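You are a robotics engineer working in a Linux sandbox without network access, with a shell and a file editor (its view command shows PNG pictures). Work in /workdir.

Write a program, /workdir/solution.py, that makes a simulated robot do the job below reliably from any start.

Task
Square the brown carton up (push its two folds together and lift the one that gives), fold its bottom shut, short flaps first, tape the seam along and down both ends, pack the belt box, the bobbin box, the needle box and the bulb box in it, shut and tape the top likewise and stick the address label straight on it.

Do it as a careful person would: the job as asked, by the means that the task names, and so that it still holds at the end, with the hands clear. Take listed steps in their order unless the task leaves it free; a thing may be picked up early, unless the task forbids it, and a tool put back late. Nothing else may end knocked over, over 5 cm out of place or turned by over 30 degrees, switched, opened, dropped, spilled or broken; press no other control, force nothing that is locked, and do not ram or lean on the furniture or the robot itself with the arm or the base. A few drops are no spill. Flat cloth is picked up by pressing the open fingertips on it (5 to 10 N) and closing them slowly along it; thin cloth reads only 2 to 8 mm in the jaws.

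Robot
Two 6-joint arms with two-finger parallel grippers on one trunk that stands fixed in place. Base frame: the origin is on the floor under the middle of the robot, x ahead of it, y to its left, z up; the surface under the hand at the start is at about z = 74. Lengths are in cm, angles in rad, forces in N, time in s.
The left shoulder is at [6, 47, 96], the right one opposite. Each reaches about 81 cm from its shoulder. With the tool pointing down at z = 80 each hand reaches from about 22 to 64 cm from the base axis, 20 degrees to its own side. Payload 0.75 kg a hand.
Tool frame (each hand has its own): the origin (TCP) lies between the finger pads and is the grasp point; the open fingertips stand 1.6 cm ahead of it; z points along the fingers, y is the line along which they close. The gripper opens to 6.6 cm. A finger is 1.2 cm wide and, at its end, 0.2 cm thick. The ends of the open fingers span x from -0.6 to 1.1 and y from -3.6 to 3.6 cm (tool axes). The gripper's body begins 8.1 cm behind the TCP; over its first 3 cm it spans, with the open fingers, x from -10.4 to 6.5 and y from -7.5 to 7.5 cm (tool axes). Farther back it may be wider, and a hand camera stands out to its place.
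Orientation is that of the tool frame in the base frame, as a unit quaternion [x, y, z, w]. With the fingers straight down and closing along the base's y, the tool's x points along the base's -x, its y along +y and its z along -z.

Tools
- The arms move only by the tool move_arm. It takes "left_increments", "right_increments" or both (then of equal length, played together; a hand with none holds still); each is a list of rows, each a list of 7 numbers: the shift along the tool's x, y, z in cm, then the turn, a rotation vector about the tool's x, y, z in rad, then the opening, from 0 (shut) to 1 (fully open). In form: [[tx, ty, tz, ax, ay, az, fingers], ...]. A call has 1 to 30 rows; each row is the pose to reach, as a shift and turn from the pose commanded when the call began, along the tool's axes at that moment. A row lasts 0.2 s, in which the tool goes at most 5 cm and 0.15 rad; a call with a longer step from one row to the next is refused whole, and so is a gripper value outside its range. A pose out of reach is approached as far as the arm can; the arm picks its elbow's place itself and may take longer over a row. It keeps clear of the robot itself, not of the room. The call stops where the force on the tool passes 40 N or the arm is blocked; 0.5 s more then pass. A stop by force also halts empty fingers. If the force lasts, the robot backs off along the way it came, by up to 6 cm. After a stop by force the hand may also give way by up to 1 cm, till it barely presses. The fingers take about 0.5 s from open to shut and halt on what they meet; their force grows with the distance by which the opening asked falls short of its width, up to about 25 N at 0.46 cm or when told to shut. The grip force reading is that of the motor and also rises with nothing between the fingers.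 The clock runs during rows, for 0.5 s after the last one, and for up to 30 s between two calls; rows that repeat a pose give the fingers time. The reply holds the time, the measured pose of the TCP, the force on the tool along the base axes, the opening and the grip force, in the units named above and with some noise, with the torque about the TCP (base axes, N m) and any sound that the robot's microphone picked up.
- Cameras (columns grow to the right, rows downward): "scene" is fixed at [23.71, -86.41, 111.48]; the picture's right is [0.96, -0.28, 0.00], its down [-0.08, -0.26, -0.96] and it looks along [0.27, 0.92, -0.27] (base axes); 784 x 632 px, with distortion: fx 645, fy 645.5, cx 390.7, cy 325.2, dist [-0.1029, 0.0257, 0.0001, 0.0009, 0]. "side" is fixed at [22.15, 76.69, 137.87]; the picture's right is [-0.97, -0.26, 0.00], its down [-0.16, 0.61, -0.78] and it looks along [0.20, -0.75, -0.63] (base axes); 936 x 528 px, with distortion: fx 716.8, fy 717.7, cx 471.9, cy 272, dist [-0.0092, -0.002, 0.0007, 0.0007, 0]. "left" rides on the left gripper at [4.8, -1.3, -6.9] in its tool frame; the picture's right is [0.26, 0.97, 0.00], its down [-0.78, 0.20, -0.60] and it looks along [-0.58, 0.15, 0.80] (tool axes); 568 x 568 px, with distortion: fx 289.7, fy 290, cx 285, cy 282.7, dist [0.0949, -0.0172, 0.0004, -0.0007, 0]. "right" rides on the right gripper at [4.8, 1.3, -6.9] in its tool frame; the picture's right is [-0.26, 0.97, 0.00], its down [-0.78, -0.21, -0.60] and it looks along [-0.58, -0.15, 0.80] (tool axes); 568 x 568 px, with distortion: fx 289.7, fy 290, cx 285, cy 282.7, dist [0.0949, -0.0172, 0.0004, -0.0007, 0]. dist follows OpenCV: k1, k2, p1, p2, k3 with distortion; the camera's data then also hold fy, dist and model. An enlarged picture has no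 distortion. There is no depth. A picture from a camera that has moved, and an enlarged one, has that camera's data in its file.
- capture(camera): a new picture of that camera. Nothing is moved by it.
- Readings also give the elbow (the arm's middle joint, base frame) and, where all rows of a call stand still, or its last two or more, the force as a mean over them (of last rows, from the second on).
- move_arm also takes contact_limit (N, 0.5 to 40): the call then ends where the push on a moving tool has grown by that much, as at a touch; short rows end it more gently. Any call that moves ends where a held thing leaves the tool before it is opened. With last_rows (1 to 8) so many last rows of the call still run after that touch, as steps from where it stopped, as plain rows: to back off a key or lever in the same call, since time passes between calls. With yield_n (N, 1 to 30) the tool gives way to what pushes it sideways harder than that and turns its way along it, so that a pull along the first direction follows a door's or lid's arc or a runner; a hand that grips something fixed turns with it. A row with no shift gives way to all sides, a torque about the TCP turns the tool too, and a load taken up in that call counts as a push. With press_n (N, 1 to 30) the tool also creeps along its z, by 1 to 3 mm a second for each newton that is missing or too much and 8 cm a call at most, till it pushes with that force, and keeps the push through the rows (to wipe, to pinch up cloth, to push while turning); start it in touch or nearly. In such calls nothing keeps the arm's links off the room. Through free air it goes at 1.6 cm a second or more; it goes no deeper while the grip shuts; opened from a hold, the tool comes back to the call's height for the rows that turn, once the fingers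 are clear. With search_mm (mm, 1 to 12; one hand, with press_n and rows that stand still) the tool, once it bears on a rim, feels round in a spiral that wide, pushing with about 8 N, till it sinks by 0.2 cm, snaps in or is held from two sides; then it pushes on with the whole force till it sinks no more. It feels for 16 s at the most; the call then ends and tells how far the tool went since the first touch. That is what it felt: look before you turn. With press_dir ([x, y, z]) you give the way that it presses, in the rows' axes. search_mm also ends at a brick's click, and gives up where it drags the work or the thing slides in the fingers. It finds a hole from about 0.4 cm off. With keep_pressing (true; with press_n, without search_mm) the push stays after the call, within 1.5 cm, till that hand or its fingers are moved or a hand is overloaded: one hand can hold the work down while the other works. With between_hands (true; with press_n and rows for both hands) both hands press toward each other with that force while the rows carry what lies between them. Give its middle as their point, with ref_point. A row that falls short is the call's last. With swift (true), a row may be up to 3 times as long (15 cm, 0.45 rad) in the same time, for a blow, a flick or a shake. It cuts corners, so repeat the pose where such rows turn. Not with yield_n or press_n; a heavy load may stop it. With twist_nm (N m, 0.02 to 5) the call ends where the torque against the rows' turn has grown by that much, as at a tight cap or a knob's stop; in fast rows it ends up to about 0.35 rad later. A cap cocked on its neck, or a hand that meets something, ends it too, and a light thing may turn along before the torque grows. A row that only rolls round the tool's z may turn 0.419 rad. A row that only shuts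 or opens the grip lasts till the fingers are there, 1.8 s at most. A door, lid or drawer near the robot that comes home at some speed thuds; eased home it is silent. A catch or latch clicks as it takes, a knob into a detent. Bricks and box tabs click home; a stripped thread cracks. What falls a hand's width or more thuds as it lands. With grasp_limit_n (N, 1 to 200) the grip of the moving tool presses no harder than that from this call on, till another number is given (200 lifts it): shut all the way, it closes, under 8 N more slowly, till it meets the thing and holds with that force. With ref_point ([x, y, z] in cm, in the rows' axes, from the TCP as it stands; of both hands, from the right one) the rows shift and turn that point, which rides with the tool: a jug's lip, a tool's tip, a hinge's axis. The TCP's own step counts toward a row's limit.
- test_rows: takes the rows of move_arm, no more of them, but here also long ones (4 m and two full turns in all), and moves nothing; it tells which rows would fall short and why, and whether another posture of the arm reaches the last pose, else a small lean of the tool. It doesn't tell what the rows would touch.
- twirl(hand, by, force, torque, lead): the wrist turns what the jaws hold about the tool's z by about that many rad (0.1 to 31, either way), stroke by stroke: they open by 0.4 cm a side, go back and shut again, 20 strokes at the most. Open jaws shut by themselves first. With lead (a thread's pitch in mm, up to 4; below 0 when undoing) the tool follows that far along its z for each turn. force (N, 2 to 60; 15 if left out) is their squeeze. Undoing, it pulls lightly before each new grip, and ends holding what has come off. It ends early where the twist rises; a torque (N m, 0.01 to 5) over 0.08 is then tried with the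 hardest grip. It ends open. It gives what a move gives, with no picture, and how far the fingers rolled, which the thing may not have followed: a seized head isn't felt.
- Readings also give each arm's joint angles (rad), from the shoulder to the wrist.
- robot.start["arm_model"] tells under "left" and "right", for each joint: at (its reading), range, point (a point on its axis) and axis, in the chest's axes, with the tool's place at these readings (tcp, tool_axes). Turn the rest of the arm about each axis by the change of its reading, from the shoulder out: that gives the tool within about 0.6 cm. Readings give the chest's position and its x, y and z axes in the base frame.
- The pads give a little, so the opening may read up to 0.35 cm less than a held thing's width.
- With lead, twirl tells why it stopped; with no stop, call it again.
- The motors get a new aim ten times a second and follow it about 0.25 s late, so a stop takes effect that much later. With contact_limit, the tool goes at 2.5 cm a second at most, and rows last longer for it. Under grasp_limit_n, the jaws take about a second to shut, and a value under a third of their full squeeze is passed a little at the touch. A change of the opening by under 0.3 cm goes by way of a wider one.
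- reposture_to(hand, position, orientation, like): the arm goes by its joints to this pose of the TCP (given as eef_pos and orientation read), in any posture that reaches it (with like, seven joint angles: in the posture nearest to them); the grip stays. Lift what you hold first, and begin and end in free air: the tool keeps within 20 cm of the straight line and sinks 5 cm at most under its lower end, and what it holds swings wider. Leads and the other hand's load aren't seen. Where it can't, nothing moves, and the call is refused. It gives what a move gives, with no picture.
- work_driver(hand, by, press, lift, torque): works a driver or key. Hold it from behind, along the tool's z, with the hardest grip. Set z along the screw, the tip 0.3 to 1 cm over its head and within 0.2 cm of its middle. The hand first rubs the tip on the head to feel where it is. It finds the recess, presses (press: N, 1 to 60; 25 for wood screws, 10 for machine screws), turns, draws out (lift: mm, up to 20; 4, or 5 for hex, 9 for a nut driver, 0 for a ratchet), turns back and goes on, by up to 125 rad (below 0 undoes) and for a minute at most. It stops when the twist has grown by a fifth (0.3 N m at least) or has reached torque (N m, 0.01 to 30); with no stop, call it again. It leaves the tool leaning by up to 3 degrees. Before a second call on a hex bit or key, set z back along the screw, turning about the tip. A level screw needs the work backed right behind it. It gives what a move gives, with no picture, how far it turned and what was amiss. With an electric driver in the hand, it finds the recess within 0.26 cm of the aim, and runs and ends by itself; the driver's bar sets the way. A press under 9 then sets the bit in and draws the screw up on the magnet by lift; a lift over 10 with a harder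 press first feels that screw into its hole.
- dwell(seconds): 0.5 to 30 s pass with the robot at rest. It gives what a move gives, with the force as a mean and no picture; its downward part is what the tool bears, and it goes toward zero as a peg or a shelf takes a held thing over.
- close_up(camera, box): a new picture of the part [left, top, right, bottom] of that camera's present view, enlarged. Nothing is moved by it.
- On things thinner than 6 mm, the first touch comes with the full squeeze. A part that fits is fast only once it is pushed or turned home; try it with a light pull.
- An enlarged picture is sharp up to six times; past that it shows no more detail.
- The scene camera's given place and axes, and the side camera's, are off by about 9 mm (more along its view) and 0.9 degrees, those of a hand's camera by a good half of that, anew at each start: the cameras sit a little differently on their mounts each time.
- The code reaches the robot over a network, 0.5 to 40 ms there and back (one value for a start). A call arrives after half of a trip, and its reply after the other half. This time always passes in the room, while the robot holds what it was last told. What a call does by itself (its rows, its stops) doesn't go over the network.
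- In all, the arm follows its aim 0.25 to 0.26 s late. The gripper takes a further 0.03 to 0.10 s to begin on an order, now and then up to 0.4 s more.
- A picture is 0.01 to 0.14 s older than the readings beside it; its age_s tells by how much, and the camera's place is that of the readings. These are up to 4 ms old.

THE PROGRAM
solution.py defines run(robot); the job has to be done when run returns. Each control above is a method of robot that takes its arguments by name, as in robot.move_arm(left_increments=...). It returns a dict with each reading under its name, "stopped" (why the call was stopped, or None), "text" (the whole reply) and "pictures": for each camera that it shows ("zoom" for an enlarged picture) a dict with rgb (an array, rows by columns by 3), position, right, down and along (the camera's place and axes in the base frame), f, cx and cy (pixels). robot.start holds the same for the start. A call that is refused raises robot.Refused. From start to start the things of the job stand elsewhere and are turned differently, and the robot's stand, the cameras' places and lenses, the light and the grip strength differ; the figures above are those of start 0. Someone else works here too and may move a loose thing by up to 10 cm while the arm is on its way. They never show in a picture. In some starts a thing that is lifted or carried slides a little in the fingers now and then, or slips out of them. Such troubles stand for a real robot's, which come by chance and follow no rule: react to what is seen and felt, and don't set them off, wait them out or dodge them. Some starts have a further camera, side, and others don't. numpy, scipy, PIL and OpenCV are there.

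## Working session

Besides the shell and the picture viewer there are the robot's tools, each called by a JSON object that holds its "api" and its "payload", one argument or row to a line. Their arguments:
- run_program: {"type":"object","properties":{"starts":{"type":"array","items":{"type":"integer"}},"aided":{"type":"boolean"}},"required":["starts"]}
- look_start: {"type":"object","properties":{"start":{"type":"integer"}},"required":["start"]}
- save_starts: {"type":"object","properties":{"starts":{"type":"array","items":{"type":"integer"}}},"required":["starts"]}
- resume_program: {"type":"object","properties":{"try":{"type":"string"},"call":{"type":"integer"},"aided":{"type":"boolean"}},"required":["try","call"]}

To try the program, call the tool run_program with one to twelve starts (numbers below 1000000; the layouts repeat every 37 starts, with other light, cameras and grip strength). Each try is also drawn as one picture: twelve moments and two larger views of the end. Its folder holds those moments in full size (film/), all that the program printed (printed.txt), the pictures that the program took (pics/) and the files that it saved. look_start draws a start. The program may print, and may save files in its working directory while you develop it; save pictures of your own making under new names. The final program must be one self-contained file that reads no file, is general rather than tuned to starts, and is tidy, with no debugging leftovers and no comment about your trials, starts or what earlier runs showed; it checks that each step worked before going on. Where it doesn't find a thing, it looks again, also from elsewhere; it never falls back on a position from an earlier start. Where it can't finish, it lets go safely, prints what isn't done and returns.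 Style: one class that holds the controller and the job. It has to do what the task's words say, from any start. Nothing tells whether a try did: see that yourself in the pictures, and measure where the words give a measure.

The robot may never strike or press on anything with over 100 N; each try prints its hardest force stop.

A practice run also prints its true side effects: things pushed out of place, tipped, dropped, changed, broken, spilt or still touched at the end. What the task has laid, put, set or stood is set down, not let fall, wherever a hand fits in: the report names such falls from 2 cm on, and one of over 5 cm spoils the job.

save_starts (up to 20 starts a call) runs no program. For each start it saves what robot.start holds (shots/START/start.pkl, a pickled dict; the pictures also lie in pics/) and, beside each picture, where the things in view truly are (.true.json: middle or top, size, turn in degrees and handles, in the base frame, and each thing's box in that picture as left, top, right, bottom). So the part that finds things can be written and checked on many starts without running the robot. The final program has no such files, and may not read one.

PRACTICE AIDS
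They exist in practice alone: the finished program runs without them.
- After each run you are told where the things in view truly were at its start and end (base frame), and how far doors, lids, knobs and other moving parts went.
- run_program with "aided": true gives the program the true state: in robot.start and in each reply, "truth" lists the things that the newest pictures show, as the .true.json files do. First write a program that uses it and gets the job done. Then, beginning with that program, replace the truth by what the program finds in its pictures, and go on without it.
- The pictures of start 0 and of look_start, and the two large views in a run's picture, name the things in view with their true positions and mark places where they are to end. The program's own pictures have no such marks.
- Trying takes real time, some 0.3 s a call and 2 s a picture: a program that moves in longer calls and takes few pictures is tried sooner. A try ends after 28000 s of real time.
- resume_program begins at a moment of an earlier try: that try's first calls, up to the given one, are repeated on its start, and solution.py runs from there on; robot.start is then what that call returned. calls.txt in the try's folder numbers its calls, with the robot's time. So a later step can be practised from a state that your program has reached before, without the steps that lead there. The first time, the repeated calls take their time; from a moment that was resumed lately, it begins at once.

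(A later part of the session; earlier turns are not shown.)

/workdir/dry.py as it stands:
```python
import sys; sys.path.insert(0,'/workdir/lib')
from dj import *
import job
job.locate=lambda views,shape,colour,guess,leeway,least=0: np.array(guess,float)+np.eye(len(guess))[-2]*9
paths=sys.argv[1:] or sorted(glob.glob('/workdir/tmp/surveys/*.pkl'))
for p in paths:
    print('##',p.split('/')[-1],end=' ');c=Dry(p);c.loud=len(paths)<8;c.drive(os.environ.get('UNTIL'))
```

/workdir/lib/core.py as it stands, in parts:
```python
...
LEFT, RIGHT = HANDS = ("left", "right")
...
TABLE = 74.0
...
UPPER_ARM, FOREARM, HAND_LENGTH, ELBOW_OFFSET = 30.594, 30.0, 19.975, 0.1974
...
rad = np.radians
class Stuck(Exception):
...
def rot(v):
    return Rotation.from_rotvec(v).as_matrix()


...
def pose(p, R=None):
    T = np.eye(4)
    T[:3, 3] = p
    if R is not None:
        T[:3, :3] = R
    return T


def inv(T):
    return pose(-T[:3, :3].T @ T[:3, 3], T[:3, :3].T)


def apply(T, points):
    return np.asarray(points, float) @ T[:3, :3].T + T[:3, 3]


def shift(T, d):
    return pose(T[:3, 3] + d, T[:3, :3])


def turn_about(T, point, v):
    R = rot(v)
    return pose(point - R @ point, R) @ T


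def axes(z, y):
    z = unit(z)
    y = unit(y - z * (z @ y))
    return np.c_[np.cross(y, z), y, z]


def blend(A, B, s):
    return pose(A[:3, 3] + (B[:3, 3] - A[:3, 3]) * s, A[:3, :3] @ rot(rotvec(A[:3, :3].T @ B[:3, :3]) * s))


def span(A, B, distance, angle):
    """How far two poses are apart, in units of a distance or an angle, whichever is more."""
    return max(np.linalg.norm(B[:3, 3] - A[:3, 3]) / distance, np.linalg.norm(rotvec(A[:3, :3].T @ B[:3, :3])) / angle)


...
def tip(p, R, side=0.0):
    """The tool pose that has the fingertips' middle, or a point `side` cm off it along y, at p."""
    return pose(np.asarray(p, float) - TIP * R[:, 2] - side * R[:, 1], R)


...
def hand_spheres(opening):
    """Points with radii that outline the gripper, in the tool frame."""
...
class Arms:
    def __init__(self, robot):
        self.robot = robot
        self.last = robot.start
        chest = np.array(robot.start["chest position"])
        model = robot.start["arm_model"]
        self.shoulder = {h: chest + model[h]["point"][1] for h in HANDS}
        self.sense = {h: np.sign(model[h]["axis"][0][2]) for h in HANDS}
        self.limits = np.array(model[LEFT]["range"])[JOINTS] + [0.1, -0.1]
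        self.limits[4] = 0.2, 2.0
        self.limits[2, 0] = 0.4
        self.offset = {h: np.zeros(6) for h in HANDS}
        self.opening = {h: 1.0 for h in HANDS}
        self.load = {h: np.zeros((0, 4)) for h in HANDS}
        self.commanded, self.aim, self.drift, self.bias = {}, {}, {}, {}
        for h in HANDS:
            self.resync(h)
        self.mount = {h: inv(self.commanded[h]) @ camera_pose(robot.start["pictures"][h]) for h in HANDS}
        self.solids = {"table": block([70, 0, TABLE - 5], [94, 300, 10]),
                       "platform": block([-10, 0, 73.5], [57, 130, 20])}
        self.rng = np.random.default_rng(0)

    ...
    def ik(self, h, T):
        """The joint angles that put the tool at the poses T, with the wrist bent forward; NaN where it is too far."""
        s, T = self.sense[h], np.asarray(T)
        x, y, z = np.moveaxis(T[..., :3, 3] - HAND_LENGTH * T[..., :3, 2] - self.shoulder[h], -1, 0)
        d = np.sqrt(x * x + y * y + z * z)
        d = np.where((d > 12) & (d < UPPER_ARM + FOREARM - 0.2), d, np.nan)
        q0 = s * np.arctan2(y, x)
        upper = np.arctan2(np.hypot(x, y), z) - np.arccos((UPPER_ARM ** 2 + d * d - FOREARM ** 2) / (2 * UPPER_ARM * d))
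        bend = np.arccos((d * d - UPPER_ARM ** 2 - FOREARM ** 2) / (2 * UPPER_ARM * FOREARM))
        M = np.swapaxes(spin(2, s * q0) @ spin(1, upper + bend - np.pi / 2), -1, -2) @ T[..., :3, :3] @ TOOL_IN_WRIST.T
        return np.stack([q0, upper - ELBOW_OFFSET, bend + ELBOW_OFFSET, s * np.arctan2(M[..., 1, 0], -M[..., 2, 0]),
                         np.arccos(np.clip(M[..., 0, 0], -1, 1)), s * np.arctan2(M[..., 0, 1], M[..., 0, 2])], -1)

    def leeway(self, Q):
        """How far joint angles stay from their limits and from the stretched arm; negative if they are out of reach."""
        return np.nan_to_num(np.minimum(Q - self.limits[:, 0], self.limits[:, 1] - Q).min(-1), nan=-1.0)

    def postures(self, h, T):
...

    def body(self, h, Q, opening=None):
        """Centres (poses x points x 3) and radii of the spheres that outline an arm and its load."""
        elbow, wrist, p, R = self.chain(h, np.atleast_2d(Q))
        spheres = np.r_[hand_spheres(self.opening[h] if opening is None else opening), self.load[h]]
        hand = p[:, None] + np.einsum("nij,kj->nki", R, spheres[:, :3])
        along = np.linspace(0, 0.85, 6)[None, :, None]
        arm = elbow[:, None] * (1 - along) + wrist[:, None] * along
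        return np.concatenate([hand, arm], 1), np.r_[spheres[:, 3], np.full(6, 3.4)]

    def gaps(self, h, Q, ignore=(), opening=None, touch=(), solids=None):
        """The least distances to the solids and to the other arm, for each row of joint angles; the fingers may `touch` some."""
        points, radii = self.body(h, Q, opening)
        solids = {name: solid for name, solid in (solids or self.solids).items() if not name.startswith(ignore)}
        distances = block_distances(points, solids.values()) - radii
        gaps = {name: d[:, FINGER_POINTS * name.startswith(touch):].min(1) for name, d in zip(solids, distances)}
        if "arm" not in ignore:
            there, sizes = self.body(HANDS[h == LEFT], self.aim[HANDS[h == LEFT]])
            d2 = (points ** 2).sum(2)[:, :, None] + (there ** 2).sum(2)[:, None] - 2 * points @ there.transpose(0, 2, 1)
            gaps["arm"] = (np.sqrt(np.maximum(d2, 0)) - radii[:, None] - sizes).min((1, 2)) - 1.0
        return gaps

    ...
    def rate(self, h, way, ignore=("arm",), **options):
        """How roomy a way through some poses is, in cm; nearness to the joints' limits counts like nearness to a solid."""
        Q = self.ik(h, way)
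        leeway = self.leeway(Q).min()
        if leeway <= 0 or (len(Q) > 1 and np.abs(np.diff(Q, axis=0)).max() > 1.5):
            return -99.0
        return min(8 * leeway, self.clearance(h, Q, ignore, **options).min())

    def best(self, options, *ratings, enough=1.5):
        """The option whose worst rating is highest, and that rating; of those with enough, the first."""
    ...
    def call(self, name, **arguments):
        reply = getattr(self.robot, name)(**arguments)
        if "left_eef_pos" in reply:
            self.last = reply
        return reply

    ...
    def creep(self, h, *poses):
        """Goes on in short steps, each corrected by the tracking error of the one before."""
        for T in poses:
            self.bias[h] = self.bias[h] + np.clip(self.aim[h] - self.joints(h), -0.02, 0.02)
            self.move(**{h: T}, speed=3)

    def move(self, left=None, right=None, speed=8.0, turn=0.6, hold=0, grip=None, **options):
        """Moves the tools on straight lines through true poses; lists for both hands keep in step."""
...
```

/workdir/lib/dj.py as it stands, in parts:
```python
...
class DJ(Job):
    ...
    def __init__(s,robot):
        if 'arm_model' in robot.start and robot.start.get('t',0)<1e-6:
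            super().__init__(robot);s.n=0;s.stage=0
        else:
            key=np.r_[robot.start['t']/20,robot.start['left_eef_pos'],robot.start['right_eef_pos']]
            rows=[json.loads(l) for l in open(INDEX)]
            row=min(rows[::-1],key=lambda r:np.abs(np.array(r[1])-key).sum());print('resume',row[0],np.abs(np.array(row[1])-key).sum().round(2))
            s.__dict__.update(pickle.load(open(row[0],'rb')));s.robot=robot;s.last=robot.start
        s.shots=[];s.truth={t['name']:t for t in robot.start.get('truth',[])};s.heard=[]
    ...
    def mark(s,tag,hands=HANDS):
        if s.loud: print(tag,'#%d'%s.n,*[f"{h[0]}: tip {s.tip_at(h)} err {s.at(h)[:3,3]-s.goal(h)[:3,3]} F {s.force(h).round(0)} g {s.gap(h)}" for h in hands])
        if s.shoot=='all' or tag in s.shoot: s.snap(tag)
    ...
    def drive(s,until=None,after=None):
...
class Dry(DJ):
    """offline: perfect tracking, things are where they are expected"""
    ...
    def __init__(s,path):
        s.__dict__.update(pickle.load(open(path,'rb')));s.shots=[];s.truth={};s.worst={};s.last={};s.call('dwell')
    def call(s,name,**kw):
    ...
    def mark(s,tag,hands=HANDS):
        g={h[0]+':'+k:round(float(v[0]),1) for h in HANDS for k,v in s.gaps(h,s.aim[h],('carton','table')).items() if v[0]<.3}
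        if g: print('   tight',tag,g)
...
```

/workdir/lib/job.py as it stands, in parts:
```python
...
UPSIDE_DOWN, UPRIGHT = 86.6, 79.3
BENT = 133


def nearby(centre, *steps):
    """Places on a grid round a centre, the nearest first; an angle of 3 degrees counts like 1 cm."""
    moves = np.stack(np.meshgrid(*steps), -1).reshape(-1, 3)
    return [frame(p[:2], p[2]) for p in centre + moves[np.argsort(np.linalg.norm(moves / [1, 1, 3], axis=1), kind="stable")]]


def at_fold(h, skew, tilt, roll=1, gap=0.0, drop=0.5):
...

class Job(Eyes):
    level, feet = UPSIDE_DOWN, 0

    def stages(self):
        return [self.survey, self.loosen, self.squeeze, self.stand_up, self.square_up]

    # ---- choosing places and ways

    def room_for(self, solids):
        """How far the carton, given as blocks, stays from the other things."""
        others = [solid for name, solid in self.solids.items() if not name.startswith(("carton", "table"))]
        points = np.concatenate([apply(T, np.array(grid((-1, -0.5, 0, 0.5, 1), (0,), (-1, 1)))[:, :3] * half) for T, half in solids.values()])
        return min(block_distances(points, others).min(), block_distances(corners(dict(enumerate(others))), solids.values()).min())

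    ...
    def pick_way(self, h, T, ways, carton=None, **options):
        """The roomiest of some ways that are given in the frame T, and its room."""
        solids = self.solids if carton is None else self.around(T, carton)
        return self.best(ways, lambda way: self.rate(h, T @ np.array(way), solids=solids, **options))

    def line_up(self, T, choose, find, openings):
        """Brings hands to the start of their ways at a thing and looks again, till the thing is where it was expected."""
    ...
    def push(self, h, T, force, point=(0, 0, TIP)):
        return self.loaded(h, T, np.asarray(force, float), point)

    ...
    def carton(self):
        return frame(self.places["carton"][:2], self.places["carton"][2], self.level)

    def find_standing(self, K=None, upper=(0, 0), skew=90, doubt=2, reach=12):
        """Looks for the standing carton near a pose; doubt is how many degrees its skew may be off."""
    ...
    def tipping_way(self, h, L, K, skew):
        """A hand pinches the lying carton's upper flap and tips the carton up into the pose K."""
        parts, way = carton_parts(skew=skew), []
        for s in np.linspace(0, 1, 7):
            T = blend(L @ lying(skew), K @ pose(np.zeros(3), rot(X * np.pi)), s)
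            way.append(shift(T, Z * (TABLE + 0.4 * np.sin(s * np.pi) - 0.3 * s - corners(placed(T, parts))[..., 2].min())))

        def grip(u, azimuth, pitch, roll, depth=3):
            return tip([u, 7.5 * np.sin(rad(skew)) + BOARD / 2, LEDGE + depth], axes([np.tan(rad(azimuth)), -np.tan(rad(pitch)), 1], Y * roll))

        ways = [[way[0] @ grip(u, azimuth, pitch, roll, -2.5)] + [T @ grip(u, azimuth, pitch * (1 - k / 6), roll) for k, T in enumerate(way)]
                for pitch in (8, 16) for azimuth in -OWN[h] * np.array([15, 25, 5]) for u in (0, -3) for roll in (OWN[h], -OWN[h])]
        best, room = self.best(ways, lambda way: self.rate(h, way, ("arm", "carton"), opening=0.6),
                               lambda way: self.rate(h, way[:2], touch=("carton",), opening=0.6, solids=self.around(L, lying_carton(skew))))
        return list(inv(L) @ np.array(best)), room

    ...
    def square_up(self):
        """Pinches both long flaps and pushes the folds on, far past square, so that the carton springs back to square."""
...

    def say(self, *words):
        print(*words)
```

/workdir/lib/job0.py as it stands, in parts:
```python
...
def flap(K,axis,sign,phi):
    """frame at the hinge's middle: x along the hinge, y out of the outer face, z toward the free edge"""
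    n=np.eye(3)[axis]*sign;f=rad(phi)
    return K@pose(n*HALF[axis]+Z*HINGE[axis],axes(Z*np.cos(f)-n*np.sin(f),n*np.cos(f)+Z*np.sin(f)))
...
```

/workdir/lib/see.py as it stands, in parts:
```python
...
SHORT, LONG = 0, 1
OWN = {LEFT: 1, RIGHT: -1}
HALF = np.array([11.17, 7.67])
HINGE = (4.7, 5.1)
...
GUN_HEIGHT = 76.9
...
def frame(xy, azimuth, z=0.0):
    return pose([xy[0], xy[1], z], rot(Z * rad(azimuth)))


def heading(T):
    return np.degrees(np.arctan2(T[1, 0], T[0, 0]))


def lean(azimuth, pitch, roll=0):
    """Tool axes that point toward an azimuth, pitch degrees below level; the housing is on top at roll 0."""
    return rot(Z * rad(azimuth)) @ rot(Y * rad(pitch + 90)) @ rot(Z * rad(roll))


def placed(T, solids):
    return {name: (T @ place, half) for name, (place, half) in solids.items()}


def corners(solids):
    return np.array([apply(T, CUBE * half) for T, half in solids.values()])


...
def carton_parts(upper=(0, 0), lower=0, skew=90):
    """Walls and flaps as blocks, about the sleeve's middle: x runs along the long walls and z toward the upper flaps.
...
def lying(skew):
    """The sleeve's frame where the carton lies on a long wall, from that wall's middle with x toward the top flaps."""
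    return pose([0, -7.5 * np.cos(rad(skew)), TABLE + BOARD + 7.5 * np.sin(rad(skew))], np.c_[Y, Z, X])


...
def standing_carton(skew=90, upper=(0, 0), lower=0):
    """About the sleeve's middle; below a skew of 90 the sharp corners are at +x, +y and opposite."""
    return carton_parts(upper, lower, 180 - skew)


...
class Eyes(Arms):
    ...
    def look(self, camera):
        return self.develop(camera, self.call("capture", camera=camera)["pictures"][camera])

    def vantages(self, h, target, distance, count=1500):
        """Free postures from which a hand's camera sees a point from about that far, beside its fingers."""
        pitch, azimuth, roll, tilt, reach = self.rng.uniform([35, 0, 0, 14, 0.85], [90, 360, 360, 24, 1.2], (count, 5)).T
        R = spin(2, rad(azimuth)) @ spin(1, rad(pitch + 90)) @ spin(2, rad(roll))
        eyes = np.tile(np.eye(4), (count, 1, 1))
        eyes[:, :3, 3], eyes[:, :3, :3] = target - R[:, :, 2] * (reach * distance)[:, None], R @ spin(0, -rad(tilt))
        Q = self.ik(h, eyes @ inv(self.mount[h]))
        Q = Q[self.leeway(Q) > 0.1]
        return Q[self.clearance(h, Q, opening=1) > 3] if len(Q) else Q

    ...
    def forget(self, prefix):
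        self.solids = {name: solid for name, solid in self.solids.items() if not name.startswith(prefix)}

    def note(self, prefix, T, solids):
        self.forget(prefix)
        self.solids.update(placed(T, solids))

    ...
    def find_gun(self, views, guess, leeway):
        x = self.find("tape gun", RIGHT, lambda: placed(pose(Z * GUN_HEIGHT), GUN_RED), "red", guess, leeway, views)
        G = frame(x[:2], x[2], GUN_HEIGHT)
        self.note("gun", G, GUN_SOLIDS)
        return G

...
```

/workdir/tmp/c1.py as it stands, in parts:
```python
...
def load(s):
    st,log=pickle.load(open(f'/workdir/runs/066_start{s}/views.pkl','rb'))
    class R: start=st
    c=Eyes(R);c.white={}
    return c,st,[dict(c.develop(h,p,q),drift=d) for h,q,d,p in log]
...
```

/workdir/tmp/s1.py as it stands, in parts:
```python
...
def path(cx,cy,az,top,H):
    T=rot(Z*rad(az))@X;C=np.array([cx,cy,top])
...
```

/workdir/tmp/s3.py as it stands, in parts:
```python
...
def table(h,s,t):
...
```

View /workdir/tmp/m.png

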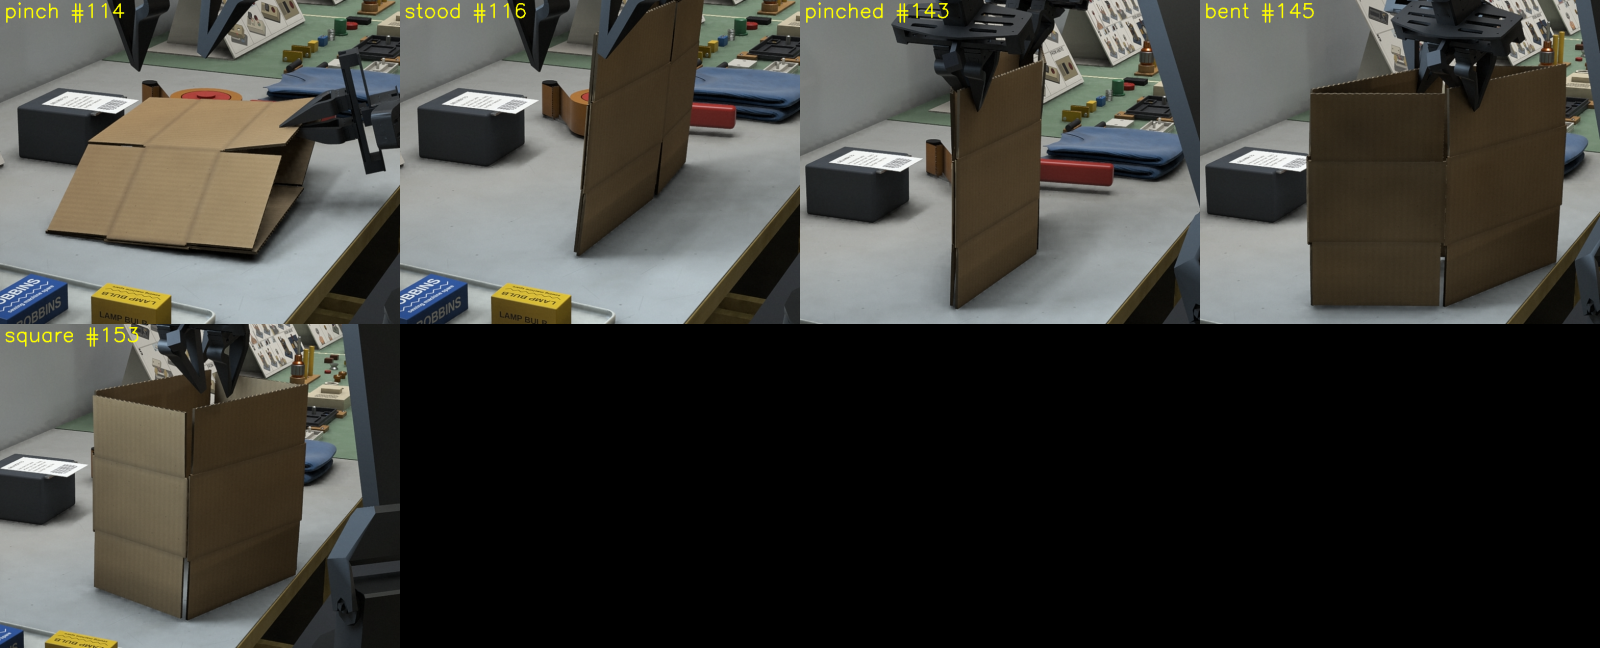

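```bash
cd /workdir
python - <<'E'
s=open('lib/core.py').read()
s=s.replace('''    def body(self, h, Q, opening=None):''','''    def body(self, h, Q, opening=None, load=None):''')
s=s.replace("spheres = np.r_[hand_spheres(self.opening[h] if opening is None else opening), self.load[h]]","spheres = np.r_[hand_spheres(self.opening[h] if opening is None else opening), self.load[h] if load is None else load]")
s=s.replace("def gaps(self, h, Q, ignore=(), opening=None, touch=(), solids=None):","def gaps(self, h, Q, ignore=(), opening=None, touch=(), solids=None, load=None):")
s=s.replace("points, radii = self.body(h, Q, opening)","points, radii = self.body(h, Q, opening, load)")
open('lib/core.py','w').write(s)

s=open('lib/job.py').read()
s=s.replace('''        parts, way = carton_parts(skew=skew), []
        for s in np.linspace(0, 1, 7):
            T = blend(L @ lying(skew), K @ pose(np.zeros(3), rot(X * np.pi)), s)
            way.append(shift(T, Z * (TABLE + 0.4 * np.sin(s * np.pi) - 0.3 * s - corners(placed(T, parts))[..., 2].min())))
''','''        parts, way = carton_parts(skew=skew), []
        for s, lift in zip((0, 0.17, 0.33, 0.5, 0.67, 0.83, 1, 1), (0, 1, 2.5, 3.5, 3.5, 2.8, 1.8, -0.3)):
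            T = blend(L @ lying(skew), K @ pose(np.zeros(3), rot(X * np.pi)), s)
            way.append(shift(T, Z * (TABLE + lift - corners(placed(T, parts))[..., 2].min())))
''')
s=s.replace("[T @ grip(u, azimuth, pitch * (1 - k / 6), roll) for k, T in enumerate(way)]","[T @ grip(u, azimuth, max(pitch - 2 * k, 5), roll) for k, T in enumerate(way)]")
s=s.replace('''class Job(Eyes):''','''def flap(kind, sign, angle):
    """The frame in the middle of an upper flap's hinge: x along it, y out of the outer face, z toward the free edge."""
    n, f = np.eye(3)[kind] * sign, rad(angle)
    return pose(n * HALF[kind] + Z * HINGE[kind], axes(Z * np.cos(f) - n * np.sin(f), n * np.cos(f) + Z * np.sin(f)))


def on_short_flap(h, angle, gap=0.3):
    s = OWN[h]
    inward = np.interp(angle, [0, 90, 150], [20, 25, 0] if h == LEFT else [5, 8, 0])
    slant, across = np.interp(angle, [0, 150], [10, 17]), np.interp(angle, [0, 150], [0, 2.7])
    point = apply(flap(SHORT, s, angle), [0, gap, np.interp(angle, [0, 90, 135], [6.3, 5, 4])])
    return tip(point + Y * s * across, axes(-Z - X * s * np.tan(rad(inward)) + Y * s * np.tan(rad(slant)), -X * s))


def on_long_flap(h, K, angle, gap=0.3):
    point = apply(K @ flap(LONG, -OWN[h], angle), [0, gap, np.interp(angle, [0, 90], [6.3, 5])])
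    return tip(point, lean(-90, np.interp(angle, [0, 90], [30, 38])) if h == LEFT else lean(90, 40))


def on_top(K, along, across, height=0.0):
    return tip(apply(K, [along, across, TOP + height]), lean(-90, 38))


def gun_at(along, height, angle):
    """The gun in the carton's frame, its roller at a point over the seam; the angle leans its handle forward."""
    x, y = rot(Y * rad(angle)) @ -Z, rot(Y * rad(angle)) @ -X
    R = np.c_[x, y, np.cross(x, y)]
    return pose([along, 0, TOP + height] - R @ ROLLER, R)


def gun_spheres(held):
    return np.c_[apply(held, GUN_SPHERES[:, :3]), GUN_SPHERES[:, 3]]


class Job(Eyes):''')
s=s.replace("BENT = 133",'''BENT = 133
TOP, END = 5.3, 11.35
ROLLER, ROLLER_RADIUS = np.array([13.7, -3.2, 0.1]), 1.2
GUN_SPHERES = np.array([(-13.5, 0, 0, 2), (-10, 0, 0, 2), (3.4, 2.65, 0, 6), (13.7, -3.2, 1.5, 1.7), (13.7, -3.2, -1.5, 1.7), (10.5, -1.2, 0, 3)])
GUN_GRIP = tip([-6.2, 0, -2.3], axes(-Z + X * 0.05, -Y))
GUN_SAG, GUN_WEIGHT = 46, 2.0
GUN_HELD = inv(GUN_GRIP) @ turn_about(np.eye(4), GUN_GRIP[:3, 3], Y * rad(GUN_SAG))
TAPE_WAY = [(-15.5, -3, -20), (-12.5, -6, -20), (-12.5, 0, -20), (-10, 1.2, 0), (0, 1.2, 20), (10, 1.2, 45), (12.5, -1, 58), (12.5, -6.5, 60),
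            (13, -8, 30), (19, -8, 30), (19, 5, 30)]''')
s=s.replace('''    def say(self, *words):''','''    def slide_way(self, h, K, goal):
        """A pinch on a short flap, from above it to where the carton is set down."""
        s, steps = OWN[h], [(0, 4.5), (0, 0), (0, 0.8), (0.25, 0.8), (0.5, 0.8), (0.75, 0.8), (1, 0.8), (1, -0.2), (1, 4.5)]
        ways = [[inv(K) @ shift(blend(K, goal, share), Z * z) @ tip([s * HALF[SHORT], 0, HINGE[SHORT] + 4.5], axes(-Z + Y * s * np.tan(rad(slant)), X * roll))
                 for share, z in steps] for slant in (10, 25, 40) for roll in (-s, s)]
        return self.pick_way(h, K, ways, ignore=("arm", "carton"), opening=0.55)

    def slide(self, goal, upper=(0, 0)):
        """Takes the open carton by its two short flaps and carries it just over the table."""
        for attempt in range(4):
            if span(self.carton(), goal, 1.3, 0.08) < 1:
                return
            K, ways = self.line_up(self.carton(), lambda h, K: self.slide_way(h, K, goal), lambda: self.find_standing(upper=upper), {LEFT: 0.55, RIGHT: 0.55})
            ways = {h: list(K @ np.array(self.slide_way(h, K, goal)[0])) for h in HANDS}
            self.move(**{h: ways[h][:2] for h in HANDS}, speed=6)
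            self.move(grip={LEFT: 0, RIGHT: 0}, hold=2, grasp_limit_n=200)
            self.move(**{h: ways[h][2:-1] for h in HANDS}, speed=7, turn=0.45, hold=1)
            self.mark("carried")
            self.move(grip={LEFT: 0.55, RIGHT: 0.55}, hold=1)
            self.move(**{h: shift(self.goal(h), Z * 5) for h in HANDS})
            self.find_standing(goal, upper)
        raise Stuck("the carton could not be moved to its place")

    # ---- shutting and taping

    def short_way(self, h, K):
        way = [on_short_flap(h, 0, 2.2)] + [on_short_flap(h, a, 0.3 * (a <= 90)) for a in (0, 15, 30, 45, 60, 75, 90, 105, 120, 135, 145, 155)]
        return self.pick_way(h, K, [way], ignore=("arm", "carton"), opening=0)

    def long_way(self, h, K, start=0):
        way = [on_long_flap(h, K, start, 2)] + [on_long_flap(h, K, a) for a in np.linspace(start, 90, 8)]
        return self.pick_way(h, K, [list(inv(K) @ np.array(way))], ignore=("arm", "carton"), opening=0)

    def tape_room(self, K):
        way = [K @ gun_at(*at) @ inv(GUN_HELD) for at in TAPE_WAY]
        return min(self.rate(RIGHT, way, ("arm", "carton", "gun"), opening=0.3, load=gun_spheres(GUN_HELD)),
                   self.rate(LEFT, [on_top(K, 2, 1.3), on_top(K, 2, -6)], ("arm", "carton"), opening=0))

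    def work_place(self):
        """Where the hands can shut and tape the carton."""
        K = self.carton()
        places = [shift(T, Z * self.level) for T in nearby([40, -8, 146], np.arange(-6, 5, 1.5), np.arange(-7.5, 16, 1.5), np.arange(-15, 26, 5))]
        goal, room = self.best(places, self.tape_room, *[lambda T, h=h, way=way: way(h, T)[1] for h in HANDS for way in (self.short_way, self.long_way)],
                               lambda T: min(self.room_for(placed(blend(K, T, s), standing_carton(90, (0, 0), self.feet))) for s in (0.5, 1)),
                               *[lambda T, h=h: self.slide_way(h, K, T)[1] for h in HANDS], enough=1.3)
        self.say("work at", goal[:2, 3], heading(goal), room)
        return goal

    def to_work(self):
        self.slide(self.work_place())

    def fold_short_flaps(self):
        """Presses both short flaps deep into the carton and holds them there, so that they spring back to level."""
        K, ways = self.line_up(self.carton(), self.short_way, self.find_standing, {LEFT: 0.7, RIGHT: 0.7})
        ways = {h: list(K @ np.array(way)) for h, way in ways.items()}
        self.move(**{h: ways[h][0] for h in HANDS}, grip={LEFT: 0, RIGHT: 0}, hold=2)
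        self.move(**{h: ways[h][1:] for h in HANDS}, speed=6, hold=1)
        self.mark("short 155")
        self.call("dwell", seconds=20)
        self.move(**{h: [K @ on_short_flap(h, a, 1) for a in (135, 120, 100, 75)] + [shift(K @ on_short_flap(h, 60, 1), Z * 6)] for h in HANDS})
        self.note("carton", K, standing_carton(90, (90, 0), self.feet))
        self.mark("short free")

    def fold_long_flaps(self, start=0):
        """Shuts both long flaps; the left fingertips stay on the seam and keep them down."""
        K, ways = self.line_up(self.carton(), lambda h, K: self.long_way(h, K, start), lambda: self.find_standing(upper=(90, start)), {LEFT: 0.7, RIGHT: 0.7})
        ways = {h: list(K @ np.array(way)) for h, way in ways.items()}
        self.move(**{h: ways[h][0] for h in HANDS}, grip={LEFT: 0, RIGHT: 0}, hold=2)
        self.move(**{h: ways[h][1:] for h in HANDS}, speed=6, hold=2)
        self.mark("long 90")
        self.call("dwell", seconds=15)
        R = self.goal(RIGHT)[:3, :3]
        self.move(left=on_top(K, 2, 1.3, 0.1), right=tip(apply(K, [0, 5.5, TOP + 0.1]), R), speed=4)
        self.move(left=self.push(LEFT, on_top(K, 2, 1.3), -12 * Z), right=tip(apply(K, [0, 9, TOP + 6]), R), hold=2)
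        self.note("carton", K, standing_carton(90, (90, 90), self.feet))
        self.mark("held")

    def gun_way(self, h, G):
        return self.pick_way(h, G, [[shift(GUN_GRIP, Z * z) for z in (9, 0)]], ignore=("arm", "gun", "table"), opening=0.8)

    def take_gun(self):
        """Lifts the gun by its handle; it swings down in the jaws till the handle's end rests against the palm."""
        x = self.places["tape gun"]
        G, ways = self.line_up(frame(x[:2], x[2], GUN_HEIGHT), self.gun_way,
                               lambda: self.find_gun([self.look(RIGHT)], self.places["tape gun"], (12, 12, 30)), {RIGHT: 0.8})
        P = G @ GUN_GRIP
        self.move(right=[shift(P, Z * 6), shift(P, Z * 2.5)])
        self.creep(RIGHT, shift(P, Z * 1.2), P)
        self.move(grip={RIGHT: 0}, hold=4, grasp_limit_n=200)
        self.mark("gun grip")
        self.forget("gun")
        self.move(right=shift(P, Z * 21), speed=6, hold=4)
        self.held = GUN_HELD
        self.load[RIGHT] = gun_spheres(self.held)
        self.mark("gun up")

    def say(self, *words):''')
s=s.replace("self.stand_up, self.square_up]","self.stand_up, self.square_up, self.to_work,\n                self.fold_short_flaps, self.fold_long_flaps, self.take_gun]")
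open('lib/job.py','w').write(s)
E
python dry.py runs/073_start3/square_up.pkl
```

```text
## square_up.pkl    work at [40. -8.] 146.0 -99.0
STUCK the hands have no room to work ['to_work:406', 'slide:369', 'line_up:108']
real 5s
```

```bash
cd /workdir; cat > tmp/t1.py <<'E'
import sys;sys.path.insert(0,'/workdir/lib')
from dj import *
c=Dry('/workdir/runs/073_start3/square_up.pkl');K0=c.carton()
for p in ((40,-8,146),(39,-9,145),(37,-9,145),(41.8,-7.7,146),(38,-5,140),(38,-5,155)):
    K=frame(p[:2],p[2],86.6)
    way = [K @ gun_at(*at) @ inv(GUN_HELD) for at in TAPE_WAY];Q=c.ik(RIGHT,np.array(way))
    print(p,'tape',round(c.tape_room(K),1),[round(w(h,K)[1],1) for h in HANDS for w in (c.short_way,c.long_way)],[round(c.slide_way(h,K0,K)[1],1) for h in HANDS],c.leeway(Q)*10)
print(Q)
E
python tmp/t1.py
```

```text
(40, -8, 146) tape 1.9 [1.5, 1.5, 1.5, 1.5] [-99.0, 1.5] [2.4 5.3 3.1 7.2 7.4 7.1 5.1 4.2 8.  6.9 4. ]
(39, -9, 145) tape 2.5 [1.5, 1.5, 1.5, 1.5] [-99.0, 1.5] [4.3 6.1 4.8 8.2 7.4 6.8 5.1 4.3 8.2 7.  4.3]
(37, -9, 145) tape 0.5 [1.5, 1.5, 1.5, 1.5] [-99.0, 1.5] [6.  6.8 6.3 8.4 7.5 6.4 5.  4.2 8.2 7.  4.2]
(41.8, -7.7, 146) tape -99.0 [1.5, 1.5, 1.5, 1.5] [-99.0, 1.5] [-10.    4.1   0.1   6.1   7.4   7.2   5.    4.2   7.8   6.8   3.7]
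(38, -5, 140) tape -99.0 [1.5, 1.5, 1.5, 1.5] [-99.0, 1.5] [  6.4   7.    6.6   8.1   8.6   3.  -10.   -0.2   5.8   4.  -10. ]
(38, -5, 155) tape -99.0 [1.5, 1.5, 1.5, 1.5] [-99.0, 1.5] [-10.    2.1 -10.    5.5   7.    8.1   6.1   5.3   7.1   7.7   5.9]
[[ 0.3  nan  nan  nan  nan  nan]
 [ 0.4  0.8  0.6  0.7  1.4 -0.6]
 [ 0.4  nan  nan  nan  nan  nan]
 [ 0.6  0.4  1.   0.4  1.2 -0.6]
 [ 1.1  0.1  1.4 -0.3  0.9 -0.1]
 [ 1.6  0.3  1.4 -1.   1.2  0.4]
 [ 1.8  0.5  1.3 -1.2  1.3  0.6]
 [ 1.8  0.6  1.4 -1.3  1.3  0.7]
 [ 1.5  0.3  1.6 -0.9  0.9  0.6]
 [ 1.7  0.3  1.4 -0.9  1.   0.7]
 [ 1.7  0.4  1.  -0.7  1.3  0.3]]
```

```bash
cd /workdir; python - <<'E'
s=open('lib/job.py').read()
a=s.index("        for attempt in range(4):\n            if span(self.carton(), goal");b=s.index("            self.move(**{h: ways[h][:2] for h in HANDS}, speed=6)\n            self.move(grip={LEFT: 0, RIGHT: 0}, hold=2, grasp_limit_n=200)\n            self.move(**{h: ways[h][2:-1]")
s=s[:a]+'''        for attempt in range(7):
            K = self.carton()
            if span(K, goal, 1.3, 0.08) < 1:
                return
            stop = self.best([blend(K, goal, share) for share in (1, 0.7, 0.5, 0.3)],
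                             *[lambda T, h=h: self.slide_way(h, K, T)[1] for h in HANDS], enough=0.8)[0]
            K, ways = self.line_up(K, lambda h, K: self.slide_way(h, K, stop), lambda: self.find_standing(upper=upper), {LEFT: 0.55, RIGHT: 0.55})
            ways = {h: list(K @ np.array(way)) for h, way in ways.items()}
'''+s[b:]
s=s.replace("            self.find_standing(goal, upper)\n","            self.find_standing(stop, upper)\n")
s=s.replace("*[lambda T, h=h: self.slide_way(h, K, T)[1] for h in HANDS], enough=1.3)","*[lambda T, h=h: self.slide_way(h, T, T)[1] for h in HANDS], enough=1.3)")
s=s.replace("for slant in (10, 25, 40) for roll in (-s, s)]","for slant in (10, 22, 35, 0, -12) for roll in (-s, s)]")
open('lib/job.py','w').write(s)
E
python dry.py runs/073_start3/square_up.pkl;  (UNTIL=take_gun timeout 560 python dry.py tmp/surveys/{02,04,05,09,16,18,21,27,30,33}.pkl)
```

```text
## square_up.pkl    work at [40. -8.] 146.0 1.3
   standing [38.8 -3.5 69.7 90.   0.   0.   0.   0. ]
   standing [ 39.6  -6.7 123.1  90.    0.    0.    0.    0. ]
   standing [ 39.6  -6.7 123.1  90.    0.    0.    0.    0. ]
   standing [ 40.  -8. 146.  90.   0.   0.   0.   0.]
   standing [ 40.  -8. 146.  90.   0.   0.   0.   0.]
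   standing [ 40.  -8. 146.  90.  90.   0.  90.   0.]
STUCK the hands have no room to work ['take_gun:443', 'line_up:108']
real 1s
## 02.pkl STUCK the hands have no room to work ['stand_up:301', 'line_up:108']
real 5s
## 04.pkl    tight pinch {'r:platform': -0.3}
   tight bent {'l:arm': 0.3, 'r:arm': 0.3}
STUCK the hands have no room to work ['to_work:409', 'slide:372', 'line_up:108']
real 5s
## 05.pkl STUCK a hand cannot follow its way ['squeeze:252', 'move:380']
real 20s
## 09.pkl STUCK a pose is out of the left hand's reach ['loosen:216', 'make_room:191', 'between_folds:156', 'push:148', 'loaded:196']
real 1s
## 16.pkl STUCK a hand cannot follow its way ['squeeze:252', 'move:380']
real 21s
## 18.pkl    tight pin {'l:tray': -0.5}
   tight lift {'l:tray': -0.5}
STUCK the hands have no room to work ['stand_up:301', 'line_up:108']
real 24s
## 21.pkl STUCK a hand cannot follow its way ['stand_up:309', 'move:380']
real 1s
## 27.pkl STUCK the hands have no room to work ['loosen:216', 'line_up:108']
real 26s
## 30.pkl STUCK the hands have no room to work ['stand_up:301', 'line_up:108']
real 6s
## 33.pkl STUCK a hand cannot follow its way ['loosen:216', 'make_room:191', 'move:380']
real 14s
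```

```bash
cd /workdir; grep -n "leeway(" lib/*.py | grep -v "_v[12]" | cut -c1-170; python - <<'E'
import re,pickle
print(pickle.load(open('/workdir/shots/3/start.pkl','rb'))['arm_model']['right']['range'])
s=open('/workdir/lib/core.py').read()
s=s.replace('''        return np.stack([q0, upper - ELBOW_OFFSET, bend + ELBOW_OFFSET, s * np.arctan2(M[..., 1, 0], -M[..., 2, 0]),
                         np.arccos(np.clip(M[..., 0, 0], -1, 1)), s * np.arctan2(M[..., 0, 1], M[..., 0, 2])], -1)

    def leeway(self, Q):
        """How far joint angles stay from their limits and from the stretched arm; negative if they are out of reach."""
        return np.nan_to_num(np.minimum(Q - self.limits[:, 0], self.limits[:, 1] - Q).min(-1), nan=-1.0)
''','''        Q = np.stack([q0, upper - ELBOW_OFFSET, bend + ELBOW_OFFSET, s * np.arctan2(M[..., 1, 0], -M[..., 2, 0]),
                      np.arccos(np.clip(M[..., 0, 0], -1, 1)), s * np.arctan2(M[..., 0, 1], M[..., 0, 2])], -1)
        return (Q - self.offset[h] + np.pi) % (2 * np.pi) - np.pi + self.offset[h]

    def leeway(self, h, Q):
        """How far joint angles stay from their limits and from the stretched arm; negative if they are out of reach."""
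        Q = Q - self.offset[h]
        return np.nan_to_num(np.minimum(Q - self.limits[:, 0], self.limits[:, 1] - Q).min(-1), nan=-1.0)
''')
s=re.sub(r"self\.leeway\((q|Q)\)",r"self.leeway(h, \1)",s)
s=s.replace("+ [0.1, -0.1]","+ [0.02, -0.02]")
open('/workdir/lib/core.py','w').write(s)
s=open('/workdir/lib/see.py').read()
s=s.replace("self.leeway(Q) > 0.1","self.leeway(h, Q) > 0.15")
open('/workdir/lib/see.py','w').write(s)
s=open('/workdir/lib/dj.py').read()
s=s.replace("s.robot=robot;s.last=robot.start","s.robot=robot;s.last=robot.start;s.limits[5]=-3.12,3.12").replace("s.worst={};","s.worst={};s.limits[5]=-3.12,3.12;")
open('/workdir/lib/dj.py','w').write(s)
s=open('/workdir/lib/job.py').read()
s=s.replace('''        return self.pick_way(h, G, [[shift(GUN_GRIP, Z * z) for z in (9, 0)]], ignore=("arm", "gun", "table"), opening=0.8)
''','''        """From above the handle down to it; the hand is turned a little where its wrist would be at its stop."""
        ways = [[shift(GUN_GRIP, Z * z) @ pose(np.zeros(3), rot(Z * rad(turn))) for z in (9, 0, 21)] for turn in (0, 2, -2, 4, -4, 6, -6)]
        return self.best(ways, lambda way: self.rate(h, G @ np.array(way), ("arm", "gun", "table"), opening=0.8), enough=0.2)
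''')
s=s.replace("        P = G @ GUN_GRIP\n","        P = G @ self.gun_way(RIGHT, G)[0][1]\n")
open('/workdir/lib/job.py','w').write(s)
E
python dry.py runs/073_start3/square_up.pkl
cat > solution.py <<'E'
import sys; sys.path.insert(0,'/workdir/lib')
from dj import *
def run(robot):
    c=DJ(robot);c.shoot=('carried','short 155','short free','long 90','held','gun up');c.drive('take_gun')
E
```

```text
lib/core.py:177:    def leeway(self, Q):
lib/core.py:183:        return [q] if self.leeway(q) > 0 else []
lib/core.py:188:        if self.leeway(Q).min() > 0 and np.abs(np.diff(Q, axis=0, prepend=[Q[0] if q is None else q])).max() <= jump:
lib/core.py:195:        if self.leeway(q) <= 0:
lib/core.py:253:        leeway = self.leeway(Q).min()
lib/job0.py:28:    Q=c.ik(h,np.array(poses));lee=c.leeway(Q)
lib/see.py:260:        Q = Q[self.leeway(Q) > 0.1]
[[-3.05433, 3.05433], [-1.81514, 1.22173], [0.0, 0.0], [0.03491, 3.10669], [-3.05433, 3.05433], [-1.8326, 2.19911], [-3.05433, 3.05433]]
## square_up.pkl    work at [40. -8.] 146.0 1.3
   standing [38.8 -3.5 69.7 90.   0.   0.   0.   0. ]
   standing [ 39.6  -6.7 123.1  90.    0.    0.    0.    0. ]
   standing [ 39.6  -6.7 123.1  90.    0.    0.    0.    0. ]
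   standing [ 40.  -8. 146.  90.   0.   0.   0.   0.]
   standing [ 40.  -8. 146.  90.   0.   0.   0.   0.]
   standing [ 40.  -8. 146.  90.  90.   0.  90.   0.]
   tight gun grip {'r:gun handle': -1.1}
real 1s
```

{"api": "resume_program", "payload": {
  "try": "073_start3",
  "call": 154,
  "aided": true
}}

```text
start 3: the program ran to its end; ended at 377 s after 86 calls; force stops 2, the hardest at 43 N; side effects: pk carton back bottom is still touched; picture: runs/074_start3/film.png
truly, at the start (base frame, cm): brown carton middle [49.9, 3.3, 74.2], turned -92.0 degrees; belt box middle [59.5, 30.8, 75.9], turned -90.0 degrees; brown carton inside top [45.4, 3.5, 81.8], turned -92.0 degrees; bobbin box middle [51.0, 30.7, 75.8], turned -95.0 degrees; needle box middle [41.2, 35.8, 75.6], turned -4.0 degrees; bulb box middle [40.8, 27.3, 76.1], turned 1.0 degrees; address label middle [71.2, -20.6, 81.5], turned -88.0 degrees; brown carton back bottom flap middle [40.6, -11.4, 75.1], turned to 0.0 degrees (shut 90.0, open 0.0); brown carton right bottom flap middle [40.9, -14.9, 74.4], turned to -0.0 degrees (shut 90.0, open 0.0); brown carton front bottom flap middle [41.0, 3.6, 74.2], turned to 0.0 degrees (shut 90.0, open 0.0); brown carton back wall middle [49.5, -11.6, 75.1], turned to 178.0 degrees (shut 90.0, open 0.0); brown carton left bottom flap middle [41.5, 7.1, 74.8], turned to 0.0 degrees (shut 90.0, open 0.0); brown carton right wall middle [49.4, -15.2, 74.4], turned to 2.0 degrees (shut 90.0, open 0.0); brown carton left wall middle [50.0, 6.8, 74.8], turned to 2.0 degrees (shut 90.0, open 0.0); brown carton back top flap middle [58.3, -11.9, 75.1], turned to 0.0 degrees (shut 90.0, open 0.0); brown carton right top flap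 middle [57.8, -15.4, 74.4], turned to -0.0 degrees (shut 90.0, open 0.0)
truly, at the end (base frame, cm): brown carton middle [35.3, -11.6, 86.6], turned -71.0 degrees; belt box middle [59.5, 30.8, 75.9], turned -90.0 degrees; brown carton inside top [42.6, -9.1, 91.1], turned -71.0 degrees; bobbin box middle [51.0, 30.7, 75.8], turned -95.0 degrees; needle box middle [41.2, 35.8, 75.6], turned -4.0 degrees; bulb box middle [40.8, 27.3, 76.1], turned 1.0 degrees; address label middle [71.2, -20.6, 81.5], turned -88.0 degrees; brown carton back bottom flap middle [50.9, -9.9, 95.5], turned to -4.1 degrees (shut 90.0, open 0.0); brown carton front bottom flap middle [35.3, -11.6, 95.5], turned to -1.0 degrees (shut 90.0, open 0.0); brown carton back wall middle [50.6, -10.0, 86.6], turned to 103.3 degrees (shut 90.0, open 0.0); brown carton left bottom flap middle [39.4, -0.8, 95.1], turned to 8.4 degrees (shut 90.0, open 0.0); brown carton right bottom flap middle [46.5, -20.6, 95.0], turned to 11.1 degrees (shut 90.0, open 0.0); brown carton right wall middle [46.6, -21.4, 86.6], turned to 76.7 degrees (shut 90.0, open 0.0); brown carton left wall middle [39.3, -0.2, 86.6], turned to 76.7 degrees (shut 90.0, open 0.0); brown carton front top flap middle [35.0, -11.7, 77.8], turned to -4.1 degrees (shut 90.0, open 0.0); brown carton back top flap middle [50.1, -10.1, 77.7], turned to 6.6 degrees (shut 90.0, open 0.0)
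truly, parts that move: brown carton back bottom flap turns from 90 (shut) to 0 (open) degrees: 0 at the start, -10.6 to 4 on the way, -4.1 at the end; brown carton right bottom flap turns from 90 (shut) to 0 (open) degrees: -0 at the start, -4.2 to 30.2 on the way, 11.1 at the end; brown carton front bottom flap turns from 90 (shut) to 0 (open) degrees: 0 at the start, -4.9 to 4.1 on the way, -1 at the end; brown carton back wall turns from 90 (shut) to 0 (open) degrees: 178 at the start, 45 to 178 on the way, 103.3 at the end; brown carton left bottom flap turns from 90 (shut) to 0 (open) degrees: 0 at the start, -1.5 to 9.9 on the way, 8.4 at the end; brown carton right wall turns from 90 (shut) to 0 (open) degrees: 2 at the start, 2 to 135 on the way, 76.7 at the end; brown carton left wall turns from 90 (shut) to 0 (open) degrees: 2 at the start, 2 to 135 on the way, 76.7 at the end; brown carton back top flap turns from 90 (shut) to 0 (open) degrees: 0 at the start, 0 to 18.6 on the way, 6.6 at the end
resume /workdir/runs/073_start3/square_up.pkl 0.09
   work at [40. -8.] 146.0 1.3
   standing [38.7 -3.7 70.  90.3  5.2  0.   0.1  0.9]
carried #165 l: tip [33.6  2.5 95.9] err [0.1 0.1 0.3] F [0. 2. 6.] g 0.23 r: tip [ 45.7 -16.2  95.8] err [ 0.  -0.1  0.2] F [1. 1. 4.] g 0.24
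   T carried [34.1, -10.7, 86.6]y-57.0t90 rw:91
   standing [ 39.7  -6.9 122.1  91.1  -3.5   4.5   1.5   1.7]
   standing [ 39.6  -6.9 122.7  91.1  -2.5   0.    1.1   0.8]
carried #182 l: tip [30.3 -2.1 95.5] err [-0.2 -0.2 -0.1] F [ 3. -3.  6.] g 0.23 r: tip [ 49.2 -14.   95.7] err [-0.   0.2  0.1] F [-4. -2.  6.] g 0.24
   T carried [36.3, -13.9, 86.7]y-31.0t90 rw:89
   standing [ 39.5  -8.1 148.1  88.9  -2.3   0.    1.6  -1.9]
== to_work #189 t310
   standing [ 39.4  -7.8 148.6  88.8  -0.6  -2.9  -1.2  -0.6]
   ! 199 ['stopped in row 12 (right hand): the force on the tool passed its limit at 41 N (the readings are from after the stop); the commanded pose is now the
short 155 #199 l: tip [29.8 -7.8 92.2] err [0. 0. 0.] F [  5. -14.  -0.] g 0.0 r: tip [ 49.5 -10.6  97.5] err [0. 0. 0.] F [-3. -5. -0.] g 0.28
   T short 155 [35.1, -17.5, 86.6]y5.0t90 fbf:-2 ftf:-6 lbf:7 rw:52
   ! 202 ['stopped in row 6 (right hand): the force on the tool passed its limit at 43 N (the readings are from after the stop); the commanded pose is now the 
short free #202 l: tip [30.4 -7.1 91.7] err [0. 0. 0.] F [  7. -14.   4.] g 0.0 r: tip [49.  -8.7 97.3] err [0. 0. 0.] F [-4. -3.  1.] g 0.24
   T short free [35.1, -17.6, 86.6]y13.0t92 btf:18 fbf:-5 lbf:10 rw:47
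== fold_short_flaps #204 t343
   standing [ 44.3  -6.9 120.2  90.   90.   -1.7  90.    0. ]
   standing [ 43.4 -10.6 114.6  89.4  90.   -1.6  90.   -4.2]
   standing [ 41.8 -12.2 110.1  89.8  90.   -0.2  90.   -3.2]
   standing [ 40.1 -12.4  96.9  90.   90.   -1.2  90.   -2.7]
STUCK a thing does not stay in its place ['fold_long_flaps:425', 'line_up:115']
   T stuck [35.3, -11.6, 86.6]y-71.0t90 bbf:-4 btf:7 ftf:-4 lbf:8 rbf:11 rw:77
real 140s
```

View /workdir/tmp/m.png

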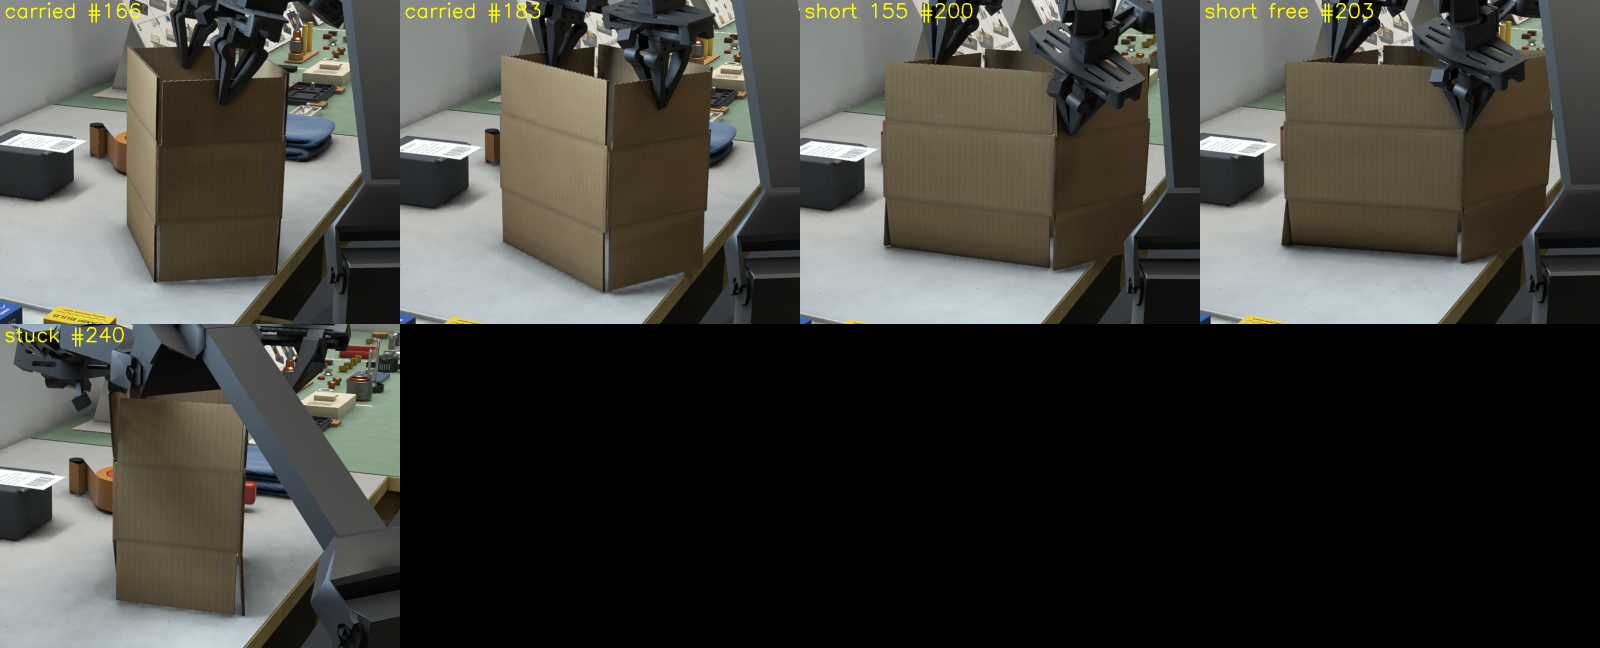

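```bash
cd /workdir; sed -i 's/-3.12,3.12/-3.034,3.034/g' lib/dj.py; python - <<'E'
s=open('/workdir/lib/job.py').read()
s=s.replace("for turn in (0, 2, -2, 4, -4, 6, -6)]","for turn in (0, 2, -2, 4, -4, 6, -6, 8, -8)]")
s=s.replace("way = [on_short_flap(h, 0, 2.2)] + [on_short_flap","way = [shift(on_short_flap(h, 0, 1.8), Z * z) for z in (2.8, 0)] + [on_short_flap")
s=s.replace("way = [on_long_flap(h, K, start, 2)] + [on_long_flap","way = [on_long_flap(h, K, start, gap) for gap in (4, 2)] + [on_long_flap")
s=s.replace('''        self.move(**{h: ways[h][0] for h in HANDS}, grip={LEFT: 0, RIGHT: 0}, hold=2)
''','''        self.move(**{h: ways[h][0] for h in HANDS}, grip={LEFT: 0, RIGHT: 0}, hold=1)
''')
open('/workdir/lib/job.py','w').write(s)
E
python dry.py runs/074_start3/to_work.pkl
```

```text
## to_work.pkl    standing [ 39.5  -8.1 148.1  90.    0.    0.    0.    0. ]
   standing [ 39.5  -8.1 148.1  90.   90.    0.   90.    0. ]
   tight gun grip {'r:gun handle': -1.1}
real 0s
```

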